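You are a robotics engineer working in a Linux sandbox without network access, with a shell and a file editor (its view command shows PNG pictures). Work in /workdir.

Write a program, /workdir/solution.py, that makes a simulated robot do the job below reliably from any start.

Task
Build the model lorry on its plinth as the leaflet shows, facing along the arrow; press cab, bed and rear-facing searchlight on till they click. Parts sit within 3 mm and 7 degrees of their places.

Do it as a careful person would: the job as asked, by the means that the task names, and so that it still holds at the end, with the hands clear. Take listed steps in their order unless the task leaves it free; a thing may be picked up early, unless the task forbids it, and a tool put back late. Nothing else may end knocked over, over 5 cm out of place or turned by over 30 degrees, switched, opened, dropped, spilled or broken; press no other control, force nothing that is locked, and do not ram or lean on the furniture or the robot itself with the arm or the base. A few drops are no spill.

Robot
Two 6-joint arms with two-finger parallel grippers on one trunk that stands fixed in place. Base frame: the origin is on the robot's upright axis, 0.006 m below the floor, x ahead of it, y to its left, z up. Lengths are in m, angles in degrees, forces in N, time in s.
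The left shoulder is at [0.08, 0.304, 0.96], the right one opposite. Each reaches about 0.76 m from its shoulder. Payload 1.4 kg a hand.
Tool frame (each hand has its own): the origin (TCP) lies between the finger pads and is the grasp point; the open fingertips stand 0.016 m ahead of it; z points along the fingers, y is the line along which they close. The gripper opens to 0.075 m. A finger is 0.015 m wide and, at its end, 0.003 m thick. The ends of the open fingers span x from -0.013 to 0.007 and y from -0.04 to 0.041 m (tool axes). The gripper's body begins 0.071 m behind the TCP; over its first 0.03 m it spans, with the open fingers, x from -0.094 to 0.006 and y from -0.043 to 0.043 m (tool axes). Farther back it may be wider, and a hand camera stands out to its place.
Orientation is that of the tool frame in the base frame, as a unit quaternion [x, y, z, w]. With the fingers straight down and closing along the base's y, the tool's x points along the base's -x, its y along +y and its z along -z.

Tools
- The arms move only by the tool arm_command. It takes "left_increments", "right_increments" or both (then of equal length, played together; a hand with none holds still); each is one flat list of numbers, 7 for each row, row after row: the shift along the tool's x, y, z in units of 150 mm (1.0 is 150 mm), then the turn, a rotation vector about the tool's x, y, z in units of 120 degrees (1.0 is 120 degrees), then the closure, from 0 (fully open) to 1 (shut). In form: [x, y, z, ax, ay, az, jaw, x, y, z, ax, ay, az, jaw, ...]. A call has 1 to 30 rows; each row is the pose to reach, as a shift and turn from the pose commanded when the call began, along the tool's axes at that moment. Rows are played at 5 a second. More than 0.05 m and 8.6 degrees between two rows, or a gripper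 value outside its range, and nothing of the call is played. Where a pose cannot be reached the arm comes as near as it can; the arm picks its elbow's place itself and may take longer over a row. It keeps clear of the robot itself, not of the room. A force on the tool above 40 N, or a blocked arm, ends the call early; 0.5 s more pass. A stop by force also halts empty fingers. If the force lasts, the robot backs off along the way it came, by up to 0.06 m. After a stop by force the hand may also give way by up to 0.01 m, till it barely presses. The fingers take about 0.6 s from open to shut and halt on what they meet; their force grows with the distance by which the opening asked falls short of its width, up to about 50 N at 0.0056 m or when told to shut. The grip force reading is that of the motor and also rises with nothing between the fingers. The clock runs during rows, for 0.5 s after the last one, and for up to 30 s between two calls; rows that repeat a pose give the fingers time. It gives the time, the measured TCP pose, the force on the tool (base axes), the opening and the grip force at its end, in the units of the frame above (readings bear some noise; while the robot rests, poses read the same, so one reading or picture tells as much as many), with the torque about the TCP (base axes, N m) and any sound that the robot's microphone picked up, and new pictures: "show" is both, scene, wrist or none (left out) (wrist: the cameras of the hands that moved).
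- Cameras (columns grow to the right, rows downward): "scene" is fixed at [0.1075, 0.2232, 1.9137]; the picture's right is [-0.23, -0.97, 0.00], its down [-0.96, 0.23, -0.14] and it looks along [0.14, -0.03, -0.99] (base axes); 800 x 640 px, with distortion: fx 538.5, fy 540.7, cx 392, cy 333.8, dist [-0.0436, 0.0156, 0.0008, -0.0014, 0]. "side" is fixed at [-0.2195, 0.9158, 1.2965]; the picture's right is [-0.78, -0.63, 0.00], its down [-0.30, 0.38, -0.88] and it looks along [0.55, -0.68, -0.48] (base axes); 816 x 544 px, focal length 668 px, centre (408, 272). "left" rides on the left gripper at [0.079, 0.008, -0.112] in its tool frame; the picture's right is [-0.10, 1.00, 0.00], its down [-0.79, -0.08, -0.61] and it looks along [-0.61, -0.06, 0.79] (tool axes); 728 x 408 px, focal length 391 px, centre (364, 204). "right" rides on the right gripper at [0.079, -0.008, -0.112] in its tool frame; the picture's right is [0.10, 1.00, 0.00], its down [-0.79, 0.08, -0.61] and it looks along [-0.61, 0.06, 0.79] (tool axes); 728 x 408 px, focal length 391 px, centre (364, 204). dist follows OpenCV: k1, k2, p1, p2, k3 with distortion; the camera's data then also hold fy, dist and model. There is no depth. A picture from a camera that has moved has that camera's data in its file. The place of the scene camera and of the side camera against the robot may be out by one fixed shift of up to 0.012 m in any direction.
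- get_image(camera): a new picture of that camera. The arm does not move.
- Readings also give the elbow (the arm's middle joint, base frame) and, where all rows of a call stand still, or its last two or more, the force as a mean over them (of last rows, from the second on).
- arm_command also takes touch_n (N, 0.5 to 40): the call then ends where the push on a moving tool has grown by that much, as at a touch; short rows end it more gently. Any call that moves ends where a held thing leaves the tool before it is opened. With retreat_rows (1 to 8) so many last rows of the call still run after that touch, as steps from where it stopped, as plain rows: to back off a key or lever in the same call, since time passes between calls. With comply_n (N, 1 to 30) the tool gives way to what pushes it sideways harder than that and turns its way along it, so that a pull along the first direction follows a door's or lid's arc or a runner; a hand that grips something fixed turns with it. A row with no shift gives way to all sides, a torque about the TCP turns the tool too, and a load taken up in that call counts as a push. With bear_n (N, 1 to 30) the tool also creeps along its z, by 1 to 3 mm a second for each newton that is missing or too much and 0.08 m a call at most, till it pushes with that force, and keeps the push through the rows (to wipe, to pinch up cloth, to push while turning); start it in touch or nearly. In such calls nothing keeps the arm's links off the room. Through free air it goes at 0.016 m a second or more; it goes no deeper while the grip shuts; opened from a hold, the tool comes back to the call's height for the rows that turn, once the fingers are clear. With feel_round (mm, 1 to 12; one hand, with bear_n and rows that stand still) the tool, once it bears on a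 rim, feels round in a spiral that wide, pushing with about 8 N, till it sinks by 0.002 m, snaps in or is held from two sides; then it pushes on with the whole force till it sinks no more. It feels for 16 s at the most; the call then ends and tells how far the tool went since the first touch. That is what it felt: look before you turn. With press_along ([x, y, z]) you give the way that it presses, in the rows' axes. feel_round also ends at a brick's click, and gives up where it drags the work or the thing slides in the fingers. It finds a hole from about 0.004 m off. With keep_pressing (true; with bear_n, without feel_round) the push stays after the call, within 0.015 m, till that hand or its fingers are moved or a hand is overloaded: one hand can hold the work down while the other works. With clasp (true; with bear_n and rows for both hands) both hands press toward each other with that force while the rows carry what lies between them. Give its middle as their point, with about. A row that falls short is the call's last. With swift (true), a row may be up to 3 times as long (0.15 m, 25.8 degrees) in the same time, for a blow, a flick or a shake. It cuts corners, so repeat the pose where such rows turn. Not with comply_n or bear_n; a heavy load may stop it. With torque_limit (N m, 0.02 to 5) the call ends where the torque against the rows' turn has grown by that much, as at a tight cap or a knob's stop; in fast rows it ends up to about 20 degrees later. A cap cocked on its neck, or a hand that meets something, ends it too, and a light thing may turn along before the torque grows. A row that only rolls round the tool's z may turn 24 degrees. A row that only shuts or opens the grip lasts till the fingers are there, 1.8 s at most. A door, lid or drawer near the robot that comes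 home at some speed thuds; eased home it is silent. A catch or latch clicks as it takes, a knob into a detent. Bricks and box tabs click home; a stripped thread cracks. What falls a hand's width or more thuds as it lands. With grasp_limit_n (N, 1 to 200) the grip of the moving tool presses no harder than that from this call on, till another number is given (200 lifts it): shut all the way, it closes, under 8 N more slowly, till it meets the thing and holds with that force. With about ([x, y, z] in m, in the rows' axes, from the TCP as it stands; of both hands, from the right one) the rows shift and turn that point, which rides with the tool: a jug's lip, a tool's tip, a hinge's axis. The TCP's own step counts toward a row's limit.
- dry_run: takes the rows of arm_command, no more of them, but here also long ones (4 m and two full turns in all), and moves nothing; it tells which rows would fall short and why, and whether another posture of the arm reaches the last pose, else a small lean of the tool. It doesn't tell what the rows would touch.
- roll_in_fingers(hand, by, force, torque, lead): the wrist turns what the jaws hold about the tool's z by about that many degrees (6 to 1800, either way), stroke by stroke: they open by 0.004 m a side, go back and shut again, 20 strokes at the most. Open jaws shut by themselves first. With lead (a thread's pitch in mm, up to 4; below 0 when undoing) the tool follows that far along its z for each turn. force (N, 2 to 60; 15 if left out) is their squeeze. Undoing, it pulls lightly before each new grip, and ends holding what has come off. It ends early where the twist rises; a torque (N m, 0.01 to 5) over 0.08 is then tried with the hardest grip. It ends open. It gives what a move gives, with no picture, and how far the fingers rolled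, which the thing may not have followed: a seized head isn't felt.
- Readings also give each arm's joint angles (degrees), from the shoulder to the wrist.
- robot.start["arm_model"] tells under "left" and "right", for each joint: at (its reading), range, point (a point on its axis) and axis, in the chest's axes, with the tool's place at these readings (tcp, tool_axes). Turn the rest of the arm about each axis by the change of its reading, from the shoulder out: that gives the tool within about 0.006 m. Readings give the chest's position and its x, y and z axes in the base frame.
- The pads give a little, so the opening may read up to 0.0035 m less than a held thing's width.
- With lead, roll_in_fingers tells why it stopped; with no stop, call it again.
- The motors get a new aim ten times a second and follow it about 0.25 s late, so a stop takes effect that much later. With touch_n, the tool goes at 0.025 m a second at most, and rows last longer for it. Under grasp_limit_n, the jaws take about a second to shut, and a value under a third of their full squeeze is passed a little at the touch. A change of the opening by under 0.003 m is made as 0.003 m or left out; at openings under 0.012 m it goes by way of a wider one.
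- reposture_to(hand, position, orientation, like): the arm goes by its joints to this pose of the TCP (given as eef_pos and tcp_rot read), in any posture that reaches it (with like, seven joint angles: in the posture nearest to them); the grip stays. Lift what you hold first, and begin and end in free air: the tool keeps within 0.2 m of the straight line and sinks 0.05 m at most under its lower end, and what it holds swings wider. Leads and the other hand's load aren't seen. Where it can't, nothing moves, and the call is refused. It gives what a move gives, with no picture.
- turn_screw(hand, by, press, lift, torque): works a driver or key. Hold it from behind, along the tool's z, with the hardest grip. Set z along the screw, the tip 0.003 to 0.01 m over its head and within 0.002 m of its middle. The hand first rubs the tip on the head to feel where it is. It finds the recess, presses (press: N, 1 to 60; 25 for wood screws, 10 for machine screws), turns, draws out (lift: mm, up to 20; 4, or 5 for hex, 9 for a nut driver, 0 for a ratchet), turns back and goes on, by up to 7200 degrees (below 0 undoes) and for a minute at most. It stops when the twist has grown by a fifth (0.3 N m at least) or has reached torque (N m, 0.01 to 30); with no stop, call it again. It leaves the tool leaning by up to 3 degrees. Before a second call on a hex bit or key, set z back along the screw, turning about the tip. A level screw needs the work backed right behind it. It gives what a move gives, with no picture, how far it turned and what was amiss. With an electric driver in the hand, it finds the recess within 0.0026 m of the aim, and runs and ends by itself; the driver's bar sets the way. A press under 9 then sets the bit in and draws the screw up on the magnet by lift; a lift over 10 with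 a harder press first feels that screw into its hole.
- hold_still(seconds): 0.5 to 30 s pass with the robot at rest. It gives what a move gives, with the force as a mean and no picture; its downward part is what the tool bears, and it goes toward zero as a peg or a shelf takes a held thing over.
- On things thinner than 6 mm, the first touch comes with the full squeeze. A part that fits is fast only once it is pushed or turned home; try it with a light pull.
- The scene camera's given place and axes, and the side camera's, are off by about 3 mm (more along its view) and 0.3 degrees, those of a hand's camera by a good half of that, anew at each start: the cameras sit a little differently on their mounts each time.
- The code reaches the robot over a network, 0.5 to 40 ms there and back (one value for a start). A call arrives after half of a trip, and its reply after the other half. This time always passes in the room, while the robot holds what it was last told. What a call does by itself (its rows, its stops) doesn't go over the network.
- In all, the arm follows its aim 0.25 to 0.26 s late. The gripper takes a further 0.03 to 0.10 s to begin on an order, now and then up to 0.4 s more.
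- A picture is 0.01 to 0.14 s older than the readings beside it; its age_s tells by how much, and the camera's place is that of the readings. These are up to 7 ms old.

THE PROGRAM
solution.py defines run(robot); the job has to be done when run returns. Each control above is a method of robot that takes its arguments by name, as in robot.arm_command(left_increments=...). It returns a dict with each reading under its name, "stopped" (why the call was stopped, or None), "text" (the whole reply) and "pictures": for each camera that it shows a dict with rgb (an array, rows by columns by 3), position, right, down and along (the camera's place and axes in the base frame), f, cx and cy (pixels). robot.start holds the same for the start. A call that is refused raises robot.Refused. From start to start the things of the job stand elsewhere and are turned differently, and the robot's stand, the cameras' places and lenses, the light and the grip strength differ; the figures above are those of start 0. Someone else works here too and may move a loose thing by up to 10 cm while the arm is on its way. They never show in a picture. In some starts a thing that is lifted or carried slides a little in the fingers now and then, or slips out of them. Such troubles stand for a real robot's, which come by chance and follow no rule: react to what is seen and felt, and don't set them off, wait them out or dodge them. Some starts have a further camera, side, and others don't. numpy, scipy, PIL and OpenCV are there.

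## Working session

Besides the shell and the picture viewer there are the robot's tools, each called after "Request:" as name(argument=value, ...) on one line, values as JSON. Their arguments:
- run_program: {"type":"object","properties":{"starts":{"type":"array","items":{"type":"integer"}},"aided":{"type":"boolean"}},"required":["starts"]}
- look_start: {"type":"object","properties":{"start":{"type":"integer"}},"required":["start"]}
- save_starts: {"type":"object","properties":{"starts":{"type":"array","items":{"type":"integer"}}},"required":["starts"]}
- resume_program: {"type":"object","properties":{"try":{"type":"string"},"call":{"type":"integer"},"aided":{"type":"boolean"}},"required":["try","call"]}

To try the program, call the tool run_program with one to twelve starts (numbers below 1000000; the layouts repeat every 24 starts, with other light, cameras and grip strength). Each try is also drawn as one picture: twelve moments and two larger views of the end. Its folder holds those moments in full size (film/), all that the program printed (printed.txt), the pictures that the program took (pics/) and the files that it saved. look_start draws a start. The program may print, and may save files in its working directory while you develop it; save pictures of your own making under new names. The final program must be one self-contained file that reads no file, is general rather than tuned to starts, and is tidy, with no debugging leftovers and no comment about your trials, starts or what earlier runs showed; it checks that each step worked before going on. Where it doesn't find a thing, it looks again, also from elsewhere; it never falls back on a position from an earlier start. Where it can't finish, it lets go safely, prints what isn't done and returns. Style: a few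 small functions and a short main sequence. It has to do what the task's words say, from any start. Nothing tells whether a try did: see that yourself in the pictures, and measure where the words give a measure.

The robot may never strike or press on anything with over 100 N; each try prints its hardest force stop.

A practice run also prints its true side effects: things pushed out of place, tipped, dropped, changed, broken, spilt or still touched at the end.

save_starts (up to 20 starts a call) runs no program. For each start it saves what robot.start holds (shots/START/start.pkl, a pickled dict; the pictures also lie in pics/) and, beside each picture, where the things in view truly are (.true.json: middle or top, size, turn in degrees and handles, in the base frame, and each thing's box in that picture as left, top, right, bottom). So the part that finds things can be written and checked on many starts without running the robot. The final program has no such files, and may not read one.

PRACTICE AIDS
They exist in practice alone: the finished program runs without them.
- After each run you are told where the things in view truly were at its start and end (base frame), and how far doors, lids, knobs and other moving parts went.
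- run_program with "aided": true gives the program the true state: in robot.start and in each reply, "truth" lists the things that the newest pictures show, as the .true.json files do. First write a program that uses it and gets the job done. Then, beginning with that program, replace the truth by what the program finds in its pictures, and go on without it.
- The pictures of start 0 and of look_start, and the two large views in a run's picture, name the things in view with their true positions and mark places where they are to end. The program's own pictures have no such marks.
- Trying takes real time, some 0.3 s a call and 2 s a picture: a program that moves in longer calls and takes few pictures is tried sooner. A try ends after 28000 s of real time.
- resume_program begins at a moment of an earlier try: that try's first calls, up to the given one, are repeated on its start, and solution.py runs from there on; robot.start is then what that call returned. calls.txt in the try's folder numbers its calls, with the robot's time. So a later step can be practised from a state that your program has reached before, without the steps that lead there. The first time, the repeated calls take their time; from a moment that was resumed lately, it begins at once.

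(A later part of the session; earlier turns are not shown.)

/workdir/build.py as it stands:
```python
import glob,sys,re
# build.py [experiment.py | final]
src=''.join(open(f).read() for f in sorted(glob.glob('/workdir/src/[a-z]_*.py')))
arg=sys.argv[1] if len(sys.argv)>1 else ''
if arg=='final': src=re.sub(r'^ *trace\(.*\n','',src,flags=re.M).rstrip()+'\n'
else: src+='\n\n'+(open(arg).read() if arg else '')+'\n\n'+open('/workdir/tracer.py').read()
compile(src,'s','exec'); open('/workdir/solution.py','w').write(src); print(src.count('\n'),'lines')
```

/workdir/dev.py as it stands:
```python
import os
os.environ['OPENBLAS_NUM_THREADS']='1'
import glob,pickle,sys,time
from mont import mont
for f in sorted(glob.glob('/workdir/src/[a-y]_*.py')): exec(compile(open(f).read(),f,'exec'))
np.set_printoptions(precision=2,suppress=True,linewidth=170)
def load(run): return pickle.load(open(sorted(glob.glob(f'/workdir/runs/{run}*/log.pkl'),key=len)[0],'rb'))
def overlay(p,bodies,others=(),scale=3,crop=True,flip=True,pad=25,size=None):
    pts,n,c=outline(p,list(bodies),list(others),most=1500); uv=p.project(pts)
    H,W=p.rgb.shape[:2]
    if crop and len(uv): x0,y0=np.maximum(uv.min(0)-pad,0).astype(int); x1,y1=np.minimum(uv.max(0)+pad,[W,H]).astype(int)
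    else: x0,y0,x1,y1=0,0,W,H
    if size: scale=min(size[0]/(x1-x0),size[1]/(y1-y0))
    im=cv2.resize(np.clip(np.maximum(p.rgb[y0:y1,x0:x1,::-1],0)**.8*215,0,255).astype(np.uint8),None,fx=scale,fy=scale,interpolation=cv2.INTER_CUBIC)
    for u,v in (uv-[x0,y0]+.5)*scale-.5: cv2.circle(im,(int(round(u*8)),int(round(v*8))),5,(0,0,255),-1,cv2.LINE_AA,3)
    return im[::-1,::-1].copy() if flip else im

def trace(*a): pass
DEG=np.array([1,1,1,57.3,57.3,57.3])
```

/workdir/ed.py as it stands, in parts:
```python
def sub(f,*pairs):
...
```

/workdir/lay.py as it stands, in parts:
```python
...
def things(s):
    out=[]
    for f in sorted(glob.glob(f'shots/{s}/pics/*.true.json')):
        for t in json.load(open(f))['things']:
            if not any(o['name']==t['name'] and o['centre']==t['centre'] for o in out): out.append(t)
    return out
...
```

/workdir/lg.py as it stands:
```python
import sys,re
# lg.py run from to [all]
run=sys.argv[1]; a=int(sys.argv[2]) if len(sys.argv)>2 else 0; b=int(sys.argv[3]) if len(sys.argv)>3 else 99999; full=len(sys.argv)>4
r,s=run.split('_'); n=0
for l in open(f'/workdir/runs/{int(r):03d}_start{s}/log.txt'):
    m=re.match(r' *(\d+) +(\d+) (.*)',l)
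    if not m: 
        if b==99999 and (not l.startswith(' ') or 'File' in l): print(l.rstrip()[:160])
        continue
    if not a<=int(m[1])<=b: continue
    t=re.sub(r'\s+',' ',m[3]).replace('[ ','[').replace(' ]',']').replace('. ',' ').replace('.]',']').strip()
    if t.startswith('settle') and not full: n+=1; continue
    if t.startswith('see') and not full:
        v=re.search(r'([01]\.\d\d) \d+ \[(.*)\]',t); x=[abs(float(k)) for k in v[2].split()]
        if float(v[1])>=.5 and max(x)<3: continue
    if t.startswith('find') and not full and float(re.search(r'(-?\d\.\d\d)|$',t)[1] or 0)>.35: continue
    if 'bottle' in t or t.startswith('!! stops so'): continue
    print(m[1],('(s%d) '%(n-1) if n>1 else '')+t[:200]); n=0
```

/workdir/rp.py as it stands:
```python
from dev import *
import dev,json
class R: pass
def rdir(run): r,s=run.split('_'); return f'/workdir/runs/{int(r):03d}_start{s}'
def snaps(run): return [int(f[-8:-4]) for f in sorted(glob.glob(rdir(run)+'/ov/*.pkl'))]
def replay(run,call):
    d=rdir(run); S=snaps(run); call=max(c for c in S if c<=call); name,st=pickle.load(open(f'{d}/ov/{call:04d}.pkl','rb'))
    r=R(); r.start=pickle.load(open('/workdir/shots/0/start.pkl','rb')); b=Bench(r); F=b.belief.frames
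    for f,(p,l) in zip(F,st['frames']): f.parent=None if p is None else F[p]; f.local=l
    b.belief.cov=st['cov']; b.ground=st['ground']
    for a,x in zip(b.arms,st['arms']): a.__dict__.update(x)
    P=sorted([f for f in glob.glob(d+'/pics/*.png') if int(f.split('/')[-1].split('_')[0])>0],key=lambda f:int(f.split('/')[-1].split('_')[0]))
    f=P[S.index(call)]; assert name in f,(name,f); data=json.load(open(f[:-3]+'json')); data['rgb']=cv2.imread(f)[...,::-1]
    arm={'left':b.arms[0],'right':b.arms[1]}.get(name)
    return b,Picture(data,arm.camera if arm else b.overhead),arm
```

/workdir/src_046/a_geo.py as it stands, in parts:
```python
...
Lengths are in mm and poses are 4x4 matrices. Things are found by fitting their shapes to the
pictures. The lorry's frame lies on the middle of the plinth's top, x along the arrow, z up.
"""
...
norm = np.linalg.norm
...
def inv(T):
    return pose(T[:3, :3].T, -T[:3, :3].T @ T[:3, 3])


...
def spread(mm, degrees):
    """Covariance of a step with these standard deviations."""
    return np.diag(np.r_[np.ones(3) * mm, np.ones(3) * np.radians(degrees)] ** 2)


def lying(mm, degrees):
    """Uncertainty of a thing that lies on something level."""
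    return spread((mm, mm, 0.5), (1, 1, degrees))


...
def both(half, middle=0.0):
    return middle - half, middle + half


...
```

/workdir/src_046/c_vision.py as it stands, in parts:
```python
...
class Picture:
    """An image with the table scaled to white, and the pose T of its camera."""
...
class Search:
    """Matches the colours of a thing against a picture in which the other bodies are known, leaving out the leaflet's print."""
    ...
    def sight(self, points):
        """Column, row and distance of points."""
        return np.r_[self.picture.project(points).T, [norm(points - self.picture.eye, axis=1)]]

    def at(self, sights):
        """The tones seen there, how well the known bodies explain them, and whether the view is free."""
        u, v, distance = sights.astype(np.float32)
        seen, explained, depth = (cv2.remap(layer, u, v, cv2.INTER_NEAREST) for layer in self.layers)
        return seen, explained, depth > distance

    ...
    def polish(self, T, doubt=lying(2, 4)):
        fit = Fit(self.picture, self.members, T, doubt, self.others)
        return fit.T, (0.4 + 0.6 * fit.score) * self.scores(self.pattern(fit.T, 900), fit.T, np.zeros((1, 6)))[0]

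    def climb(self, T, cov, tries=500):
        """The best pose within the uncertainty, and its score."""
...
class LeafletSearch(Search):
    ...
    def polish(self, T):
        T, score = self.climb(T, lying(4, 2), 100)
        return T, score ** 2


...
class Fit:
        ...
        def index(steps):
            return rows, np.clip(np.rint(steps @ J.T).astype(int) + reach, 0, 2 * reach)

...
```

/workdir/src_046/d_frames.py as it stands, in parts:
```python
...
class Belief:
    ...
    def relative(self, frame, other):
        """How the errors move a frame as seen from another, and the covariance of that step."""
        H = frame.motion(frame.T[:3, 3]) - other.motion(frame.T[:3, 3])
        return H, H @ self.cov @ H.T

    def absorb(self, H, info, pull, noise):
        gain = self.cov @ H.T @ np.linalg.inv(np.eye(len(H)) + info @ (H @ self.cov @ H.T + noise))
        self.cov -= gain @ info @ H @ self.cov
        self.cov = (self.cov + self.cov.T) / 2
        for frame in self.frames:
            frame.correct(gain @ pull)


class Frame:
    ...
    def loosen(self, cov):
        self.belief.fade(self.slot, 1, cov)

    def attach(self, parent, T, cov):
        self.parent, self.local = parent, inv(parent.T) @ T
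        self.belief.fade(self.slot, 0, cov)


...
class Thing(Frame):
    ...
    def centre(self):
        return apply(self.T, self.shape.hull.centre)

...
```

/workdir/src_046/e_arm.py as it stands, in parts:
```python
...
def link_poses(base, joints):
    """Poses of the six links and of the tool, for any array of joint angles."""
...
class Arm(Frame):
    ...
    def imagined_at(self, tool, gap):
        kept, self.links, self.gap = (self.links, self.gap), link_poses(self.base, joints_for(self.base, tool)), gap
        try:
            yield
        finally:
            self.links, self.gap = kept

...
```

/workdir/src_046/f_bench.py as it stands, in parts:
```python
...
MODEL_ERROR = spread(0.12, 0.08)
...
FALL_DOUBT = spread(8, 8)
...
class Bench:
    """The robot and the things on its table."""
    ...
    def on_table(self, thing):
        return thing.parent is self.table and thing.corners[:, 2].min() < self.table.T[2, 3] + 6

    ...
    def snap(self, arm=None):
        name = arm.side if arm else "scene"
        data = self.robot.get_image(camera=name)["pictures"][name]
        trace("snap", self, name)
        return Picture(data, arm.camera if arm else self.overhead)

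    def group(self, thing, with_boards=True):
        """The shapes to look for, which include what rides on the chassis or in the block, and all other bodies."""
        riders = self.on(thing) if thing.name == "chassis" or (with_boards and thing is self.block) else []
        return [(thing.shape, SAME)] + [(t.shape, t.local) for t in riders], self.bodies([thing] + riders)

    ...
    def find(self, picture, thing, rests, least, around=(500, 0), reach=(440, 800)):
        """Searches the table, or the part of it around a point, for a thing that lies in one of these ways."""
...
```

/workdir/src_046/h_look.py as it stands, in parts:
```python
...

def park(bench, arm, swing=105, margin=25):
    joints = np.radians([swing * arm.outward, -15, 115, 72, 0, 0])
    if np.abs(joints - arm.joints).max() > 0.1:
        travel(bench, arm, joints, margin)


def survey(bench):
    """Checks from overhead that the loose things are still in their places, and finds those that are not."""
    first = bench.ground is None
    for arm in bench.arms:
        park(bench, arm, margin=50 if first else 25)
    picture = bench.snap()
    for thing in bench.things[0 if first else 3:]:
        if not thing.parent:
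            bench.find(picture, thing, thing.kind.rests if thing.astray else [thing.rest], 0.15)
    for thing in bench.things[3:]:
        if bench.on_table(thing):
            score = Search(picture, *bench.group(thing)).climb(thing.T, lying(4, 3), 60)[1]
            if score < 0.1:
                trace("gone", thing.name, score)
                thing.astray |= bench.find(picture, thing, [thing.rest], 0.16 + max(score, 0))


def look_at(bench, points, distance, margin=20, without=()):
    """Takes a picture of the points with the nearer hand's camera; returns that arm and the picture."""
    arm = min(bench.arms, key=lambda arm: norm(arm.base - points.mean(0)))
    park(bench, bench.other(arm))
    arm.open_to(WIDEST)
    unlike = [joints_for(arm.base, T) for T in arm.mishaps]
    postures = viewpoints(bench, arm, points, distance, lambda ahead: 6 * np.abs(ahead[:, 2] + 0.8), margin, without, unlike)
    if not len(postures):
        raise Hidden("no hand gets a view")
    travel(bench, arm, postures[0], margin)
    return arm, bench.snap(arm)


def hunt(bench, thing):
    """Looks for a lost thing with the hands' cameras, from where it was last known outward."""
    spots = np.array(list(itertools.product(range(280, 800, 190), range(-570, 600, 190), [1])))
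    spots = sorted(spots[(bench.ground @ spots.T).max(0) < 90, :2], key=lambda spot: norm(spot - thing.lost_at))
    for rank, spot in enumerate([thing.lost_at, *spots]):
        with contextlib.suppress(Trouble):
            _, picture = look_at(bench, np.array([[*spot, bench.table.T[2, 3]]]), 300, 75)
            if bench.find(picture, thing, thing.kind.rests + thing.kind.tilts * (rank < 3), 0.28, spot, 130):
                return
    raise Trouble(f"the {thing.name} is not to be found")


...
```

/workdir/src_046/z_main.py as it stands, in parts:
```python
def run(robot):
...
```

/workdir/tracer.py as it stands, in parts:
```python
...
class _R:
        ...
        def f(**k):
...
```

```bash
cd /workdir && cat > /tmp/x.py <<'EOF'
from ed import *
sub('h_', '''def park(bench, arm, swing=105, margin=25):
    joints = np.radians([swing * arm.outward, -15, 115, 72, 0, 0])
''', '''def park(bench, arm, margin=25):
    joints = np.radians([105 * arm.outward, -15, 115, 72, 0, 0])
''',
('def survey(bench):','def look_at('), '''def overview(bench, margin=25):
    for arm in bench.arms:
        park(bench, arm, margin)
    return bench.snap()


def discover(bench):
    """Finds the things from overhead; what the parked arms hide near the trunk shows in a picture from before."""
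    (left, right), tools, early = bench.arms, [arm.T for arm in bench.arms], bench.snap()
    picture = overview(bench, 50)
    for thing in bench.things:
        if not thing.parent:
            score = bench.find(picture, thing, [thing.rest], 0.15)
            with left.imagined_at(tools[0], left.gap), right.imagined_at(tools[1], right.gap):
                bench.find(early, thing, [thing.rest], max(score + 0.1, 0.25), (180, 0), (140, 800))


def survey(bench):
    """Checks from overhead that the loose things in view are still in their places, and finds those that are not."""
    picture = overview(bench)
    for thing in bench.things[3:]:
        if not thing.parent:
            bench.find(picture, thing, thing.kind.rests if thing.astray else [thing.rest], 0.15)
    for thing in bench.things[3:]:
        if bench.on_table(thing):
            search = Search(picture, *bench.group(thing))
            score = search.climb(thing.T, lying(4, 3), 60)[1]
            if score < 0.1 and search.at(search.sight(thing.corners))[2].mean() > 0.3:
                trace("gone", thing.name, score)
                thing.astray |= bench.find(picture, thing, [thing.rest], 0.16 + max(score, 0)) > 0


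''',
'range(280, 800, 190), range(-570, 600, 190), [1])))\n    spots = sorted(spots[(bench.ground @ spots.T).max(0) < 90, :2]',
'range(280, 800, 190), range(-570, 600, 190), [1])) + [(110, y, 1) for y in both(580)])\n    spots = sorted(spots[(bench.ground @ spots.T).max(0) < 90, :2]')
EOF
cat ed.py; python3 - <<'EOF'
import json
for s in ('188','116','140'):
    print(s,[(t['name'],t['centre'][:2]) for t in json.load(open(f'/workdir/shots/{s}/pics/000_scene.true.json'))['things'] if t['centre'][1]>0.2], json.load(open(f'/workdir/shots/{s}/pics/000_scene.json'))['position'])
EOF
grep -n "\.find(" src/*.py | cut -c1-170
```

```text
def sub(f,*pairs):
    f='/workdir/src/'+f if not f.startswith('/') else f
    import glob; f=glob.glob(f+'*')[0]; s=open(f).read()
    for a,b in zip(pairs[::2],pairs[1::2]):
        if isinstance(a,tuple):
            i=s.index(a[0]); j=s.index(a[1],i+1) if a[1] else len(s); s=s[:i]+b+s[j:]
        else:
            assert a in s,a; s=s.replace(a,b)
    open(f,'w').write(s)
188 [('wheel axle', [0.372, 0.442]), ('wheel axle', [0.29, 0.292]), ('wheel axle', [0.354, 0.564]), ('lorry chassis', [0.15, 0.564])] [0.0038, 0.0014, 1.8633]
116 [('wheel axle', [0.372, 0.442]), ('wheel axle', [0.29, 0.292]), ('wheel axle', [0.354, 0.564]), ('lorry chassis', [0.15, 0.564])] [-0.1147, 0.4362, 2.1839]
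140 [('wheel axle', [0.372, 0.442]), ('wheel axle', [0.29, 0.292]), ('wheel axle', [0.354, 0.564]), ('lorry chassis', [0.15, 0.564])] [-0.1418, 0.506, 2.1606]
src/h_look.py:42:            bench.find(picture, thing, thing.kind.rests if thing.astray else [thing.rest], 0.15)
src/h_look.py:48:                thing.astray |= bench.find(picture, thing, [thing.rest], 0.16 + max(score, 0))
src/h_look.py:71:            if bench.find(picture, thing, thing.kind.rests + thing.kind.tilts * (rank < 3), 0.28, spot, 130):
src/h_look.py:83:        if bench.find(picture, thing, rests, least, centre, reach):
src/h_look.py:101:        fallen = bench.find(picture, board_, board_.kind.rests[:1], max(standing[board_] + 0.08, 0.28), board_.centre, 24)
```

View /workdir/shots/188/pics/000_scene.png

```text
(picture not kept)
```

```bash
cd /workdir && python3 - <<'EOF'
s=open('/tmp/x.py').read()
i=s.index("'range(280, 800, 190), range(-570")
s=s[:i]+'''"""    spots = np.array(list(itertools.product(range(280, 800, 190), range(-570, 600, 190), [1])))
    spots = sorted(spots[(bench.ground @ spots.T).max(0) < 90, :2], key=lambda spot: norm(spot - thing.lost_at))
""", """    spots = np.array([*itertools.product(range(280, 800, 190), range(-570, 600, 190), [1]), *((130, y, 1) for y in both(570))])
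    spots = sorted(spots[(bench.ground @ spots.T).max(0) < 240, :2], key=lambda spot: norm(spot - thing.lost_at))
""",
"""    survey(bench)
    if not bench["plinth"].parent:""", """    discover(bench)
    if not bench["plinth"].parent:""")
sub('f_', """        possible = np.ones(len(spots), bool) if self.ground is None else (self.ground[:, :2] @ spots[:, :2].T + self.ground[:, 2:]).max(0) < 110
        for spot in thing.missed_at[-2:] if picture.frame is self.overhead else ():
            possible &= norm((spots - spot)[:, :2], axis=1) > 30
""", """        possible = np.ones(len(spots), bool)
        if picture.frame is self.overhead and self.ground is not None:
            possible = (self.ground[:, :2] @ spots[:, :2].T + self.ground[:, 2:]).max(0) < 110
            for spot in thing.missed_at[-2:]:
                possible &= norm((spots - spot)[:, :2], axis=1) > 30
""",
"for a thing that lies in one of these ways.", "for a thing that lies in one of these ways; returns its score, or 0.",
"""        if score >= least:
            leans = thing.astray and search.polish(T, FALL_DOUBT)[1] > 1.1 * score
            thing.attach(self.table, T, lying(200, 20))
            H, _ = self.belief.relative(thing, picture.frame)
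            self.belief.absorb(H, np.linalg.inv(spread((2, 2, 300), (30, 30, 3))), np.zeros(6), MODEL_ERROR)
            thing.loosen(leans * FALL_DOUBT)
        return score >= least
""", """        if score < least:
            return 0
        leans = thing.astray and search.polish(T, FALL_DOUBT)[1] > 1.1 * score
        thing.attach(self.table, T, lying(200, 20))
        H, _ = self.belief.relative(thing, picture.frame)
        self.belief.absorb(H, np.linalg.inv(spread((2, 2, 300), (30, 30, 3))), np.zeros(6), MODEL_ERROR)
        thing.loosen(leans * FALL_DOUBT)
        return score
""")
'''
exec(s)
EOF
python3 build.py; ls runs/047_start4008/pics | head -12; cat > /tmp/y.py <<'EOF'
from rp import *
import multiprocessing as mp
def pic(f):
    data=json.load(open(f[:-3]+'json')); data['rgb']=cv2.imread(f)[...,::-1]; return data
def one(run):
    d=rdir(run); s=run.split('_')[1]
    P=sorted(glob.glob(d+'/pics/*scene.png'),key=lambda f:int(f.split('/')[-1].split('_')[0]))
    if not os.path.exists(f'/workdir/shots/{s}/start.pkl'): return None
    r=R(); r.start=pickle.load(open(f'/workdir/shots/{s}/start.pkl','rb')); b=Bench(r)
    pics=[r.start['pictures']['scene'],pic([f for f in P if not f.split('/')[-1].startswith('000')][0])]
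    b.snap=lambda: Picture(pics.pop(0),b.overhead)
    def park_(b,arm,margin): arm.links=link_poses(arm.base,np.radians([105*arm.outward,-15,115,72,0,0]))
    dev.park=park_
    log=[]
    dev.trace=lambda *a: log.append((a[2].name,a[4],a[3][:2,3])) if a[0]=='find' else None
    t=time.time(); discover(b); t=time.time()-t
    truth=json.load(open(f'/workdir/shots/{s}/pics/000_scene.true.json'))['things']
    out=[]
    for A,B in zip(log[::2],log[1::2]):
        err=min([norm(B[2]-1000*np.array(x['centre'][:2])) for x in truth if A[0] in x['name']],default=999)
        if B[1]>=max(A[1]*(A[1]>=.15)+.1,.25): out.append(f'TAKEN {A[0]} {A[1]:.2f} {B[1]:.2f} err {err:.0f}')
        elif err>30 and B[1]>0.17: out.append(f'fp {A[0]} {A[1]:.2f} {B[1]:.2f}')
    for x in truth:
        e=min([norm(t_.centre[:2]-1000*np.array(x['centre'][:2])) for t_ in b.things if t_.parent and t_.name in x['name']],default=999)
        if e>30: out.append(f"MISS {x['name']} {e:.0f}")
    return run,round(t),out
runs=[os.path.basename(d).lstrip('0').replace('_start','_') for d in sorted(glob.glob('/workdir/runs/04[3-7]*'))]
print(sorted({int(r.split('_')[1]) for r in runs if not os.path.exists('/workdir/shots/'+r.split('_')[1])}))
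if len(sys.argv)>1:
    for o in mp.Pool(os.cpu_count()).imap(one,runs):
        if o: print(*o)
EOF
python3 - < /tmp/y.py; nproc
```

```text
2354 lines
000_left.json
000_left.png
000_right.json
000_right.png
000_scene.json
000_scene.png
000_side.json
000_side.png
009_scene.json
009_scene.png
016_left.json
016_left.png
[51, 2401, 2404, 2407, 2410, 2413, 2414, 2415, 2416, 2419, 2420, 3000, 3001, 3002, 3003, 3004, 3005, 3006, 3007, 3008, 3009, 3010, 3011, 3012, 3013, 3014, 3015, 3016, 3017, 3018, 3019, 3020, 3021, 3022, 3023, 3028, 3039, 3052, 3065, 3076, 3087, 3100, 4001, 4002, 4003, 4004, 4005, 4006, 4007, 4008, 4009, 4010, 4011]
2
```

```bash
cd /workdir && python3 - <<'EOF'
import pickle
d=pickle.load(open('/workdir/runs/047_start4008/data.pkl','rb'))
print(type(d), len(d), str(d[0] if isinstance(d,list) else list(d))[:500])
EOF
head -c 600 runs/047_start4008/calls.txt
```

```text
<class 'list'> 724 (0, 'left', array([-0.067778  , -0.04026422,  1.72428454,  1.45590009, -0.01034785,
       -0.06133902]), array([-0.067778  , -0.04026422,  1.72428454,  1.45590009, -0.01034785,
       -0.06133902]), array([ 0.4 ,  0.3 ,  0.  ,  0.05,  0.  , -0.02]), array([ 0.00000000e+00, -2.23451247e-03, -2.39976989e-03,  5.65292424e-04,
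        3.19142461e-05,  0.00000000e+00]), array([0.00733038, 0.01583661, 0.01614245, 0.01407923, 0.01538443,
       0.01396263]), 75.0)
1 0.4 s dry_run
2 6.9 s arm_command
3 6.9 s dry_run
4 7.9 s arm_command
5 7.9 s dry_run
6 14.1 s arm_command
7 14.1 s get_image
8 39.4 s dry_run
9 44.4 s arm_command
10 44.4 s dry_run
11 45.9 s arm_command
12 45.9 s get_image
13 46.3 s dry_run
14 52.8 s arm_command
15 52.8 s dry_run
16 53.7 s arm_command
17 53.8 s get_image
18 54.0 s dry_run
19 57.7 s arm_command
20 57.8 s get_image
21 58.1 s dry_run
22 63.6 s arm_command
23 63.6 s dry_run
24 68.9 s arm_command
25 68.9 s get_image
26 69.3 s dry_run
27 74.5 s arm_command
28 74.5 s dry_run
29 77.2 s arm_command
30 77.2 s get_image
31 77.4 s dry_
```

Request:
save_starts(starts=[4001,4002,4003,4004,4005,4006,4007,4008,4009,4010,4011,3000,3001,3010,3011,3015,3020,3023,3008,3007])

```text
shots/4001: start.pkl, pics/000_scene.true.json, pics/000_right.true.json, pics/000_left.true.json, pics/000_side.true.json
shots/4002: start.pkl, pics/000_scene.true.json, pics/000_right.true.json, pics/000_left.true.json, pics/000_side.true.json
shots/4003: start.pkl, pics/000_scene.true.json, pics/000_right.true.json, pics/000_left.true.json, pics/000_side.true.json
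shots/4004: start.pkl, pics/000_scene.true.json, pics/000_right.true.json, pics/000_left.true.json, pics/000_side.true.json
shots/4005: start.pkl, pics/000_scene.true.json, pics/000_right.true.json, pics/000_left.true.json, pics/000_side.true.json
shots/4006: start.pkl, pics/000_scene.true.json, pics/000_right.true.json, pics/000_left.true.json, pics/000_side.true.json
shots/4007: start.pkl, pics/000_scene.true.json, pics/000_right.true.json, pics/000_left.true.json, pics/000_side.true.json
shots/4008: start.pkl, pics/000_scene.true.json, pics/000_right.true.json, pics/000_left.true.json, pics/000_side.true.json
shots/4009: start.pkl, pics/000_scene.true.json, pics/000_right.true.json, pics/000_left.true.json, pics/000_side.true.json
shots/4010: start.pkl, pics/000_scene.true.json, pics/000_right.true.json, pics/000_left.true.json, pics/000_side.true.json
shots/4011: start.pkl, pics/000_scene.true.json, pics/000_right.true.json, pics/000_left.true.json, pics/000_side.true.json
shots/3000: start.pkl, pics/000_scene.true.json, pics/000_right.true.json, pics/000_left.true.json, pics/000_side.true.json
shots/3001: start.pkl, pics/000_scene.true.json, pics/000_right.true.json, pics/000_left.true.json, pics/000_side.true.json
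shots/3010: start.pkl, pics/000_scene.true.json, pics/000_right.true.json, pics/000_left.true.json, pics/000_side.true.json
shots/3011: start.pkl, pics/000_scene.true.json, pics/000_right.true.json, pics/000_left.true.json, pics/000_side.true.json
shots/3015: start.pkl, pics/000_scene.true.json, pics/000_right.true.json, pics/000_left.true.json, pics/000_side.true.json
shots/3020: start.pkl, pics/000_scene.true.json, pics/000_right.true.json, pics/000_left.true.json, pics/000_side.true.json
shots/3023: start.pkl, pics/000_scene.true.json, pics/000_right.true.json, pics/000_left.true.json, pics/000_side.true.json
shots/3008: start.pkl, pics/000_scene.true.json, pics/000_right.true.json, pics/000_left.true.json, pics/000_side.true.json
shots/3007: start.pkl, pics/000_scene.true.json, pics/000_right.true.json, pics/000_left.true.json, pics/000_side.true.json
```

```bash
cd /workdir && cp /tmp/y.py disc.py && timeout 570 python3 disc.py go | tail -n +2 | cut -c1-250
```

```text
43_133 19 ['fp leaflet 0.60 0.17', 'MISS wheel axle 257', 'MISS wheel axle 277']
44_3000 22 []
44_3001 19 ['MISS wheel axle 263', 'MISS wheel axle 119']
44_3007 21 ['fp cab 0.58 0.59', 'MISS wheel axle 247']
44_3008 17 ['fp cab 0.60 0.58', 'MISS wheel axle 53', 'MISS wheel axle 43', 'MISS model radiator 999', 'MISS lorry bonnet 999']
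45_3010 19 ['fp bonnet 0.42 0.22', 'fp radiator 0.46 0.18', 'MISS lorry chassis 999']
45_3011 16 ['fp plinth 0.67 0.17', 'MISS lorry bed 999']
45_3015 15 ['fp cab 0.52 0.28', 'MISS lorry bed 999', 'MISS searchlight 999']
46_3020 15 ['fp cab 0.49 0.49', 'fp spare wheel 0.63 0.22', 'MISS lorry chassis 999']
46_3023 18 ['MISS wheel axle 220']
47_4001 17 ['fp cab 0.21 0.31', 'MISS lorry bed 999']
47_4002 15 ['fp cab 0.63 0.46', 'MISS lorry bed 999']
47_4003 21 []
47_4004 20 ['fp cab 0.49 0.17']
47_4005 19 ['fp cab 0.59 0.18', 'MISS wheel axle 196']
47_4006 20 ['fp cab 0.43 0.17', 'fp spare wheel 0.61 0.21', 'fp axle 0.65 0.18', 'fp axle 0.65 0.18', 'fp axle 0.65 0.18', 'MISS lorry chassis 999', 'MISS model radiator 558', 'MISS side board 573', 'MISS side board 606', 'MISS tail board 669', 'MISS
47_4007 19 ['fp axle 0.64 0.18', 'fp axle 0.59 0.18', 'fp axle 0.18 0.18', 'MISS wheel axle 226']
47_4008 23 ['TAKEN spare wheel 0.25 0.58 err 6']
47_4009 19 ['MISS wheel axle 273', 'MISS wheel axle 132']
47_4010 21 []
47_4011 20 ['fp spare wheel 0.62 0.19', 'MISS lorry chassis 999']
```

```bash
cd /workdir && ls runs/047_start4001/pics | grep scene.png | head -4; ls runs/047_start4001/pics | wc -l; python3 lg.py 47_4001 0 5 all | cut -c1-140 | head -20; grep -n "def T" -A4 src/e_arm.py
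```

```text
000_scene.png
011_scene.png
083_scene.png
095_scene.png
548
5 find s plinth 0.62 0.51 0.17 [452 31.1 752.9] [-0 0 1]
5 find s leaflet 0.55 0.13 0.09 [635.8 -2.7 741.4] [0.9 0 0.5]
5 find s chassis 0.58 0.18 0.17 [344.9 398.4 765.2] [0 0 1]
5 find s bed 0.45 0.25 0.18 [258.3 -75.1 740] [-0 0 1]
5 find s slotted block 0.43 0.36 0.12 [399.6 -229.1 740.4] [0 0 1]
5 find s cab 0.57 0.29 0.27 [198.3 -211.6 762.9] [-1 -0 0.1]
5 find s spare wheel 0.56 0.55 0.55 [351.5 31.9 746.7] [0 -0 1]
5 find s axle 0.65 0.65 0.65 [622.4 388.4 760.4] [-0 -0 1]
5 find s axle 0.65 0.65 0.64 [509.4 207.4 760.8] [-0 0 1]
5 find s axle 0.65 0.64 0.15 [665.9 276.3 761.4] [0 -0 1]
5 find s bonnet 0.56 0.56 0.39 [424 -376.4 740.2] [0 0 1]
5 find s radiator 0.50 0.50 0.20 [249.1 -372.1 740.1] [0 -0 1]
5 find s searchlight 0.28 0.15 0.12 [365.4 -365.3 751.8] [-1 -0 0.1]
```

```bash
cd /workdir && sed -n '31,62p' src/d_frames.py; cat > /tmp/z.py <<'EOF'
s=open('/workdir/disc.py').read().split("runs=[")[0].replace("    out=[]\n","    out=[]\n    for l in log: print(l)\n")
exec(s)
print(one('47_4001'))
EOF
python3 - < /tmp/z.py | cut -c1-150 | head -14
```

```text
class Frame:
    """An uncertain pose that rides on a parent frame."""

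    def __init__(self, belief, parent, local, cov):
        self.belief, self.parent, self.local, self.slot = belief, parent, local, belief.add(cov)
        belief.frames.append(self)

    @property
    def carrier(self):
        return self.parent.T if self.parent else SAME

    @property
    def T(self):
        return self.carrier @ self.local

    def motion(self, pivot):
        H = self.parent.motion(pivot) if self.parent else np.zeros((6, len(self.belief.cov)))
        H[:, self.slot] += lever(pivot - self.T[:3, 3]) @ np.kron(np.eye(2), self.carrier[:3, :3])
        return H

    def correct(self, errors):
        self.local = nudged(self.local, errors[self.slot])

    def loosen(self, cov):
        self.belief.fade(self.slot, 1, cov)

    def attach(self, parent, T, cov):
        self.parent, self.local = parent, inv(parent.T) @ T
        self.belief.fade(self.slot, 0, cov)


@contextlib.contextmanager
('plinth', np.float64(0.621897874786371), array([451.95,  31.06]))
('plinth', np.float64(0.09352486688347564), array([359.77, -58.55]))
('leaflet', np.float64(0.5450639735620187), array([635.81,  -2.69]))
('leaflet', np.float64(0.08718766776841086), array([ 236.46, -206.97]))
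('paint bottle', np.float64(0.057645394049603144), array([ 433.25, -366.35]))
('paint bottle', np.float64(0.0455908675934426), array([307.07, -57.4 ]))
('chassis', np.float64(0.5711206934920553), array([344.66, 398.44]))
('chassis', np.float64(0.5430504428044728), array([344.16, 398.  ]))
('bed', np.float64(0.1092684190272156), array([ 405.08, -234.39]))
('bed', np.float64(0.0646376263088075), array([ 246.4, -204.3]))
('slotted block', np.float64(0.43390224499292174), array([ 399.6, -229.1]))
('slotted block', np.float64(0.060660563222370026), array([ 238.13, -220.64]))
('cab', np.float64(0.2134841946604567), array([ 192.65, -233.87]))
('cab', np.float64(0.31061761844052066), array([ 198.3 , -211.75]))
```

```bash
cd /workdir && sed -i 's/def park_(b,arm,margin): arm.links=link_poses(arm.base,np.radians(\[105\*arm.outward,-15,115,72,0,0\]))/def park_(b,arm,margin): arm.read=np.radians([105*arm.outward,-15,115,72,0,0]); arm.links=link_poses(arm.base,arm.read)/; s/err>30 and B\[1\]>0.17/err>45 and B[1]>0.2/' disc.py && timeout 570 python3 disc.py go | tail -n +2 | cut -c1-250
```

```text
43_133 18 ['MISS wheel axle 257', 'MISS wheel axle 277']
44_3000 20 []
44_3001 19 ['MISS wheel axle 487', 'MISS wheel axle 470', 'MISS wheel axle 433']
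44_3007 22 ['TAKEN chassis 0.12 0.46 err 10']
44_3008 19 ['TAKEN bed 0.18 0.36 err 9', 'MISS wheel axle 58', 'MISS wheel axle 44', 'MISS model radiator 999', 'MISS side board 472', 'MISS side board 503', 'MISS tail board 564', 'MISS slotted block 999']
45_3010 21 ['fp bonnet 0.42 0.22', 'MISS wheel axle 225', 'MISS lorry chassis 999']
45_3011 16 ['TAKEN bonnet 0.09 0.27 err 129', 'MISS lorry bonnet 130', 'MISS lorry cab 149', 'MISS searchlight 999']
45_3015 16 ['MISS lorry bonnet 245', 'MISS lorry cab 260', 'MISS searchlight 999']
46_3020 16 ['fp spare wheel 0.63 0.22', 'MISS lorry chassis 999']
46_3023 18 ['MISS wheel axle 220']
47_4001 18 ['TAKEN cab 0.14 0.31 err 38']
47_4002 17 ['fp cab 0.62 0.46', 'MISS lorry bed 999']
47_4003 22 []
47_4004 23 []
47_4005 19 []
47_4006 19 ['fp spare wheel 0.61 0.21', 'MISS lorry chassis 999', 'MISS model radiator 999', 'MISS lorry bonnet 999', 'MISS lorry cab 247', 'MISS searchlight 999']
47_4007 18 []
47_4008 24 ['TAKEN spare wheel 0.24 0.58 err 6']
47_4009 17 ['MISS wheel axle 148', 'MISS wheel axle 264']
47_4010 22 ['MISS wheel axle 89', 'MISS wheel axle 100', 'MISS lorry chassis 999']
47_4011 21 ['MISS lorry chassis 999']
```

```bash
cd /workdir && sed -n '/def reading/,/def imagined_at/p' src/e_arm.py
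```

```text
    def reading(self, reply):
        """The joint angles, refined by the finer reading of the tool."""
        get = lambda name: np.array(reply[f"{self.side}_{name}"])
        read = np.radians(np.delete(get("joint angles"), 2) - READ_AT_ZERO) * self.mirror
        tool = pose(Rotation.from_quat(get("tcp_rot")).as_matrix(), 1000 * get("eef_pos"))
        J = self.jacobian(read, tool[:3, 3])
        weighted = J.T @ np.linalg.inv(spread(0.13, 0.045))
        miss = between(link_poses(self.base, read)[-1], tool)
        return read + np.linalg.solve(weighted @ J + np.eye(6) / np.radians(0.035) ** 2, weighted @ miss)

    def note(self, reply):
        read = self.reading(reply)
        kept = np.exp(-(np.degrees(norm(read - self.read)) + 0.2) / 50)
        self.local = nudged(SAME, kept * between(SAME, self.local))
        self.belief.fade(self.slot, kept, (1 - kept ** 2) * self.SLACK)
        coasted = np.abs(read - self.read) > 0.08
        self.read, self.gap = read, 1000 * float(reply[f"{self.side}_finger_gap"])
        self.friction, self.bias = self.drag(read)
        self.taken_up = np.where(coasted, read, np.clip(self.taken_up, read - BACKLASH, read + BACKLASH))
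        self.clicks += any(sound in reply["text"].partition("heard")[2] for sound in ("snap", "click"))
        trace("note", self, reply)
        self.correct(np.zeros(len(self.belief.cov)))

    def correct(self, errors):
        super().correct(errors)
        self.errors = self.errors + errors[self.error_slot]
        self.misread, self.terms = self.misreading(self.read)
        self.joints = self.taken_up - GIVE * (self.aim - self.read) + self.misread
        self.links = link_poses(self.base, self.joints)

    @property
    def carrier(self):
        return self.links[-1]

    def motion(self, pivot):
        H = super().motion(pivot)
        H[:, self.error_slot] = self.jacobian(self.joints, pivot) @ self.terms
        return H

    @contextlib.contextmanager
    def imagined_at(self, tool, gap):
```

```bash
cd /workdir && sed -i 's/arm.read=np.radians/arm.read=arm.aim=arm.taken_up=np.radians/' disc.py && timeout 575 python3 disc.py go | tail -n +2 | cut -c1-250
```

```text
43_133 19 []
44_3000 22 []
44_3001 20 []
44_3007 23 []
44_3008 21 []
45_3010 23 []
45_3011 18 []
45_3015 20 []
46_3020 17 ['fp spare wheel 0.63 0.22']
46_3023 19 []
47_4001 18 []
47_4002 18 ['fp cab 0.63 0.46']
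47_4003 23 []
47_4004 23 []
47_4005 18 []
47_4006 17 ['fp spare wheel 0.61 0.21']
47_4007 15 []
47_4008 20 ['TAKEN spare wheel 0.25 0.58 err 6']
47_4009 15 []
47_4010 20 []
47_4011 20 []
```

```bash
cd /workdir && python3 lg.py 47_4004 200 330 all | cut -c1-170 | head -40
```

```text
202 see r plinth 0.82 527 [1.1 -1.4 0.4 0 -0 -0.1]
202 see r axle 0.84 382 [-0.1 -0.5 -0.5 0 -0.3 0.1]
203 see l plinth 0.76 804 [-0.1 0 0 -0 -0 -0]
203 see l axle 0.88 208 [-0 -0.1 -0 0 -0.1 0]
203 PLACED axle [[True, True], [True, True]] lorry False [-1.1 0.3 0 0 0.1 -0.1]
216 find l axle 0.66 0.63 0.02 [810.7 226.3 762.3] [0 0 1]
216 see l axle 0.92 291 [1.3 0.2 -1.2 0.6 -0.2 0.5]
216 TROUBLE no way to bring the axle to its place
221 see r plinth 0.92 970 [-0.4 -0.2 0.6 0 0 0]
221 see r axle 0.79 198 [0 0.1 0.1 0 0 -0]
221 see r plinth 0.92 964 [-0.1 -0.1 0.2 -0 0 0]
221 see r axle 0.92 266 [-0.1 0 -0.1 0 0 0]
226 find l axle 0.67 0.67 0.03 [811.3 225.3 762] [0 -0 1]
226 see l axle 0.89 304 [0.6 -0.2 -0.6 0.3 -0.2 0.3]
226 PLAN axle 55.4 [('l', 12, 41)]
229 see l axle 0.94 294 [0.6 1.2 -0.9 -0 0.1 -0]
229 settle [-1.7 -2.3 0.4 0.3 -0.4 -0.1]
230 settle [-0.1 0.4 0.2 -0.2 0.2 0.1]
231 see l axle 0.92 263 [0.2 0.2 -0.5 0 0.1 -0]
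232 settle [-0 6.5 0.5 -0.6 -0 0.1]
233 settle [0.4 2.5 0.4 0.1 0.2 -0.1]
234 settle [0.3 1.3 0.5 0.3 0.1 -0.1]
235 settle [0.2 -0 0.5 0.5 0.1 -0.2]
236 see l axle 0.04 286 [-0.1 -0 1 -0 0 -0]
236 TROUBLE the axle is not where it was
243 see r plinth 0.86 1082 [0.9 -2.4 0.4 -0.2 -0.1 -0.2]
243 see r axle 0.83 201 [0.2 -0.1 -0.2 0 0 -0]
243 see r plinth 0.86 1104 [-0.1 -0.1 0.1 -0 -0 -0]
243 see r axle 0.89 265 [0 0 -0.1 0 0 -0]
250 find l axle 0.67 0.67 0.04 [834.4 212.2 762.4] [0 -0 1]
250 see l axle 0.90 242 [0.4 -0.2 -0.4 0.2 -0.2 0.2]
250 TROUBLE no way to bring the axle to its place
255 see r plinth 0.86 1082 [0.5 -1.6 0.2 -0.1 -0 -0.1]
255 see r axle 0.84 201 [0.1 0 -0.1 0 0 -0]
255 see r plinth 0.86 1104 [-0 -0.1 0 -0 -0 -0]
255 see r axle 0.91 264 [0 0 -0.1 0 0 -0]
261 find l axle 0.69 0.68 0.53 [834.5 212.9 762.3] [-0 0 1]
261 see l axle 0.87 320 [0.4 -0.2 -0.2 0.2 -0.1 0.6]
261 TROUBLE no way to bring the axle to its place
266 see r plinth 0.87 1090 [0.3 -1.3 -0 -0.1 -0 -0.1]
```

View /workdir/runs/047_start4004/film.png

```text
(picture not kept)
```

```bash
cd /workdir && cat jq.py | head -20; python3 jq.py 47_4004 227 237 | cut -c1-200; sed -n '/def drag/,/def reading/p; /def play/,/def sink/p' src/e_arm.py
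```

```text
from rp import *
np.set_printoptions(suppress=True,precision=2,linewidth=190)
run,a,z=sys.argv[1],int(sys.argv[2]),int(sys.argv[3])
M=pickle.load(open(rdir(run)+'/data.pkl','rb')); on=False
b,p,arm=replay(run,a)
print('errors',np.degrees(arm.errors[:6]),arm.errors[12:15],np.degrees(arm.errors[15:]),'\naxes',arm.T[:3,:3].T.tolist().__repr__()[:0],arm.T[:3,0],arm.T[:3,1],arm.T[:3,2],'fr',np.degrees(arm.friction),'gap',arm.gap)
for m in M:
    if isinstance(m[0],int):
        on=a<=m[0]<=z
        if on: print(m[0],m[1][0],np.degrees(m[2]),np.degrees(m[3]-m[2]),'mis',np.degrees(arm.misreading(m[2])[0])[1:4],m[4][:3])
    elif on: print('      want',np.degrees(m[1]),'got',np.degrees(m[2]))
errors [-0.3  -0.    0.26  0.09 -2.1   2.36] [ 0.7  -2.29 -0.48] [ 0.07 -0.58 -0.39] 
axes  [-0.19 -0.76  0.62] [-0.72 -0.32 -0.61] [ 0.66 -0.56 -0.49] fr [0.44 1.94 0.9  0.85 1.04 0.65] gap 74.6
227 l [  10.89   72.42   49.83    8.22   44.42 -106.71] [ 0.33 -0.17 -0.37 -0.15  0.14 -0.2 ] mis [-0.14  0.4   0.38] [ 5.4  0.5 -0.2]
228 l [ -8.04  67.53  76.33 -29.99 -15.78 -85.9 ] [ 0.08 -0.43 -0.62 -0.84 -0.78  0.19] mis [0.01 0.02 0.98] [-1.2 -0.3 -0.7]
230 l [ -8.1   67.52  76.33 -31.37 -17.18 -85.9 ] [ 0.03 -0.36 -0.43 -0.07 -0.12  0.06] mis [0.01 0.02 0.98] [ 1.5  0.6 -1.1]
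      want [ 0.    0.    0.   -1.22 -1.53  0.  ] got [-0.06 -0.    0.   -1.37 -1.41 -0.  ]
232 l [ -5.47  91.4   30.39 -10.23 -14.14 -84.6 ] [-0.03 -0.31  0.1   0.42 -0.13 -0.06] mis [ 0.57 -1.03  1.55] [ 1.5 -0.2 -0.7]
233 l [ -5.46  91.32  30.51  -8.9  -14.79 -84.59] [-0.03 -0.33 -0.57  0.74  0.03  0.05] mis [ 0.56 -1.02  1.54] [ 1.  -0.6 -0.9]
      want [ 0.    0.    0.    2.27 -0.61  0.  ] got [ 0.   -0.08  0.13  1.33 -0.65  0.01]
234 l [ -5.47  91.32  30.52  -8.49 -14.78 -84.6 ] [-0.02 -0.41 -0.45  0.39 -0.02  0.06] mis [ 0.56 -1.02  1.54] [-2.7  0.9  0.6]
      want [0.   0.   0.   0.87 0.   0.  ] got [-0.01 -0.    0.01  0.4   0.01 -0.  ]
235 l [ -5.47  91.38  30.38  -7.92 -14.79 -84.59] [-0.03 -0.47 -0.31 -0.13  0.    0.05] mis [ 0.57 -1.03  1.54] [ 4.8 -0.4 -2. ]
      want [0.   0.   0.   0.43 0.   0.  ] got [ 0.    0.06 -0.14  0.58 -0.01  0.01]
237 l [ -5.47  91.38  30.38  -7.92 -14.79 -84.59] [-0.02 -0.39 -0.43  0.02 -0.01  0.05] mis [ 0.57 -1.03  1.54] [ 4.4  0.5 -1.2]
    def drag(self, joints):
        """By how much each joint trails its aim, and the aim less the reading at which it is at ease; both grow with its load."""
        load = weight_torques(link_poses(self.base, joints))
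        return self.roughness * (FRICTION + LOAD_FRICTION * np.abs(load)), self.trim - LOAD_DROOP * load

    def strength(self, tool):
        """The hardest downward push, up to what is of use, that the soft joints bear at a tool pose."""
        return min(34, 0.27 / np.abs(self.jacobian(joints_for(self.base, tool), tool[:3, 3])[2] / STIFFNESS).max())

    def reading(self, reply):
    def play(self, aims):
        """Sends joint aims as rows of tool poses, with more rows where the steps are too long."""
        rows = [self.aim]
        for aim in np.clip(aims, LIMITS[0] + 0.005, LIMITS[1] - 0.005):
            mm, degrees = apart(*link_poses(self.base, np.array([rows[-1], aim]))[-1])
            rows += list(np.linspace(rows[-1], aim, int(max(mm / 42, degrees / 7.5, np.abs(aim - rows[-1]).max() / 0.14)) + 2)[1:])
        while len(rows) > 1:
            tools = link_poses(self.base, np.array(rows[:31]))[-1]
            steps = [np.r_[T[:3, 3] / 150, np.degrees(rotvec(T)) / 120, self.jaw] for T in inv(tools[0]) @ tools[1:]]
            steps = list(itertools.takewhile(lambda step: norm(step[3:6]) < 1.25, steps))
            order = {f"{self.side}_increments": np.ravel(steps).tolist()}
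            if "fall short" in self.robot.dry_run(**order)["text"]:
                if self.read[2] < 0.45:
                    self.aim_afresh()
                raise Barred(f"the {self.side} arm would not get there")
            reply = self.robot.arm_command(**order)
            rows = rows[len(steps):]
            fell_short = "out of reach" in reply["text"]
            self.aim = self.reading(reply) if reply["stopped"] or fell_short else rows[0]
            self.note(reply)
            if reply["stopped"]:
                raise Trouble(f"the {self.side} arm was stopped: {reply['stopped']}")
            if fell_short:
                self.aim_afresh()
                raise Barred(f"the {self.side} arm did not get there")

    def aim_afresh(self):
        """Gives the joints an aim outright; an elbow near full stretch, from where rows are not followed, bends a little."""
        aim = self.read + self.bias + max(0.55 - self.read[2], 0) * np.array([0, -0.65, 1, -0.35, 0, 0])
        tool, like = link_poses(self.base, aim)[-1], np.insert(np.degrees(aim * self.mirror) + READ_AT_ZERO, 2, 0)
        with contextlib.suppress(self.robot.Refused):
            reply = self.robot.reposture_to(hand=self.side, position=(tool[:3, 3] / 1000).tolist(), like=like.tolist(),
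                                            orientation=Rotation.from_matrix(tool[:3, :3]).as_quat().tolist())
            self.aim = self.reading(reply) if reply["stopped"] else aim
            self.note(reply)
            trace("AFRESH", np.degrees(self.read))

    def lead(self, reads, ahead):
        """Leads the joints through these readings, each one ahead by that share of its friction, and then takes the load off."""
        friction, bias = self.drag(reads)
        ways = np.tanh(np.diff(np.r_[[self.read], reads], axis=0) / np.radians(0.04))
        aims = reads + bias + ways * ahead * friction
        self.play([*aims, aims[-1], reads[-1] + bias[-1]])

    def follow(self, path):
        self.lead(path - self.misreading(path, -1)[0], 0.93)

    def glide(self, goal, step=10):
        """Moves the tool along a straight line."""
        start, way = self.T, between(self.T, goal)
        count = int(max(norm(way[:3]), 150 * norm(way[3:])) / step) + 1
        path = joints_for(self.base, np.array([nudged(start, way * (k + 1) / count) for k in range(count)]) @ inv(self.local))
        if leeway(path).min() < -4:
            raise Trouble(f"the {self.side} arm does not reach")
        self.follow(path)

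    def settle(self, goal, weights, tries=12):
        """Steps as few joints as will do till the weighted miss is below 1; returns the number of steps.

        What the steps tell of the joints' friction is kept only if nothing held the tool off its goal.
        """
        extra, known = np.zeros(6), (self.roughness, self.trim)
        for count in range(tries):
            miss = weights @ between(self.T, goal)
            trace("settle", miss)
            if norm(miss) < 1 + 0.04 * count or extra.max() > 0.7:
                break
            slope = np.eye(6) + (self.misreading(self.read + 0.01 * np.eye(6))[0] - self.misread).T / 0.01
            A = (weights @ self.jacobian(self.joints, self.T[:3, 3]) @ slope) * self.SUBSETS[:, None]
            steps = np.linalg.solve(A.swapaxes(1, 2) @ A + 30 * np.eye(6), A.swapaxes(1, 2)) @ miss
            cramped = (leeway(self.read + 1.2 * steps) < np.minimum(leeway(self.read), (1, 1, 7, 1, 1, 1))).any(1)
            left = norm(miss - np.einsum("sij,sj->si", A, steps), axis=1) + 3 * cramped
            step = steps[(norm(A * SCATTER, axis=(1, 2)) + left + 20 * np.maximum(left - 0.75 - 0.03 * count, 0)).argmin()]
            step, before = step / max(np.abs(step).max() / 0.06, 1) * (np.abs(step) > 1e-6), self.read
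            step += (step != 0) * (self.taken_up - self.read + np.sign(step) * BACKLASH)
            self.lead((before + step)[None], 1 + extra)
            trace("data", self.side, step, self.read - before, self.bias, self.friction, extra * self.friction)
            stuck, short = np.abs(self.read - before) < 0.3 * np.abs(step), before + step - self.read
            telling = (step != 0) & ~stuck & (np.abs(short) < 1.2 * self.friction).all()
            short = np.clip(short + np.sign(step) * extra * self.friction, -0.01, 0.01) * telling
            self.trim = np.clip(self.trim + 0.2 * short, -0.4 * self.friction, 0.4 * self.friction)
            self.roughness = np.clip(self.roughness + 0.15 * short * np.sign(step) / self.friction, 0.7, 1.4)
            extra = np.where(stuck, extra + 0.2, 0)
        if norm(miss) > 3:
            self.roughness, self.trim = known
        return count

    def sink(self, mm, shakes=0):
```

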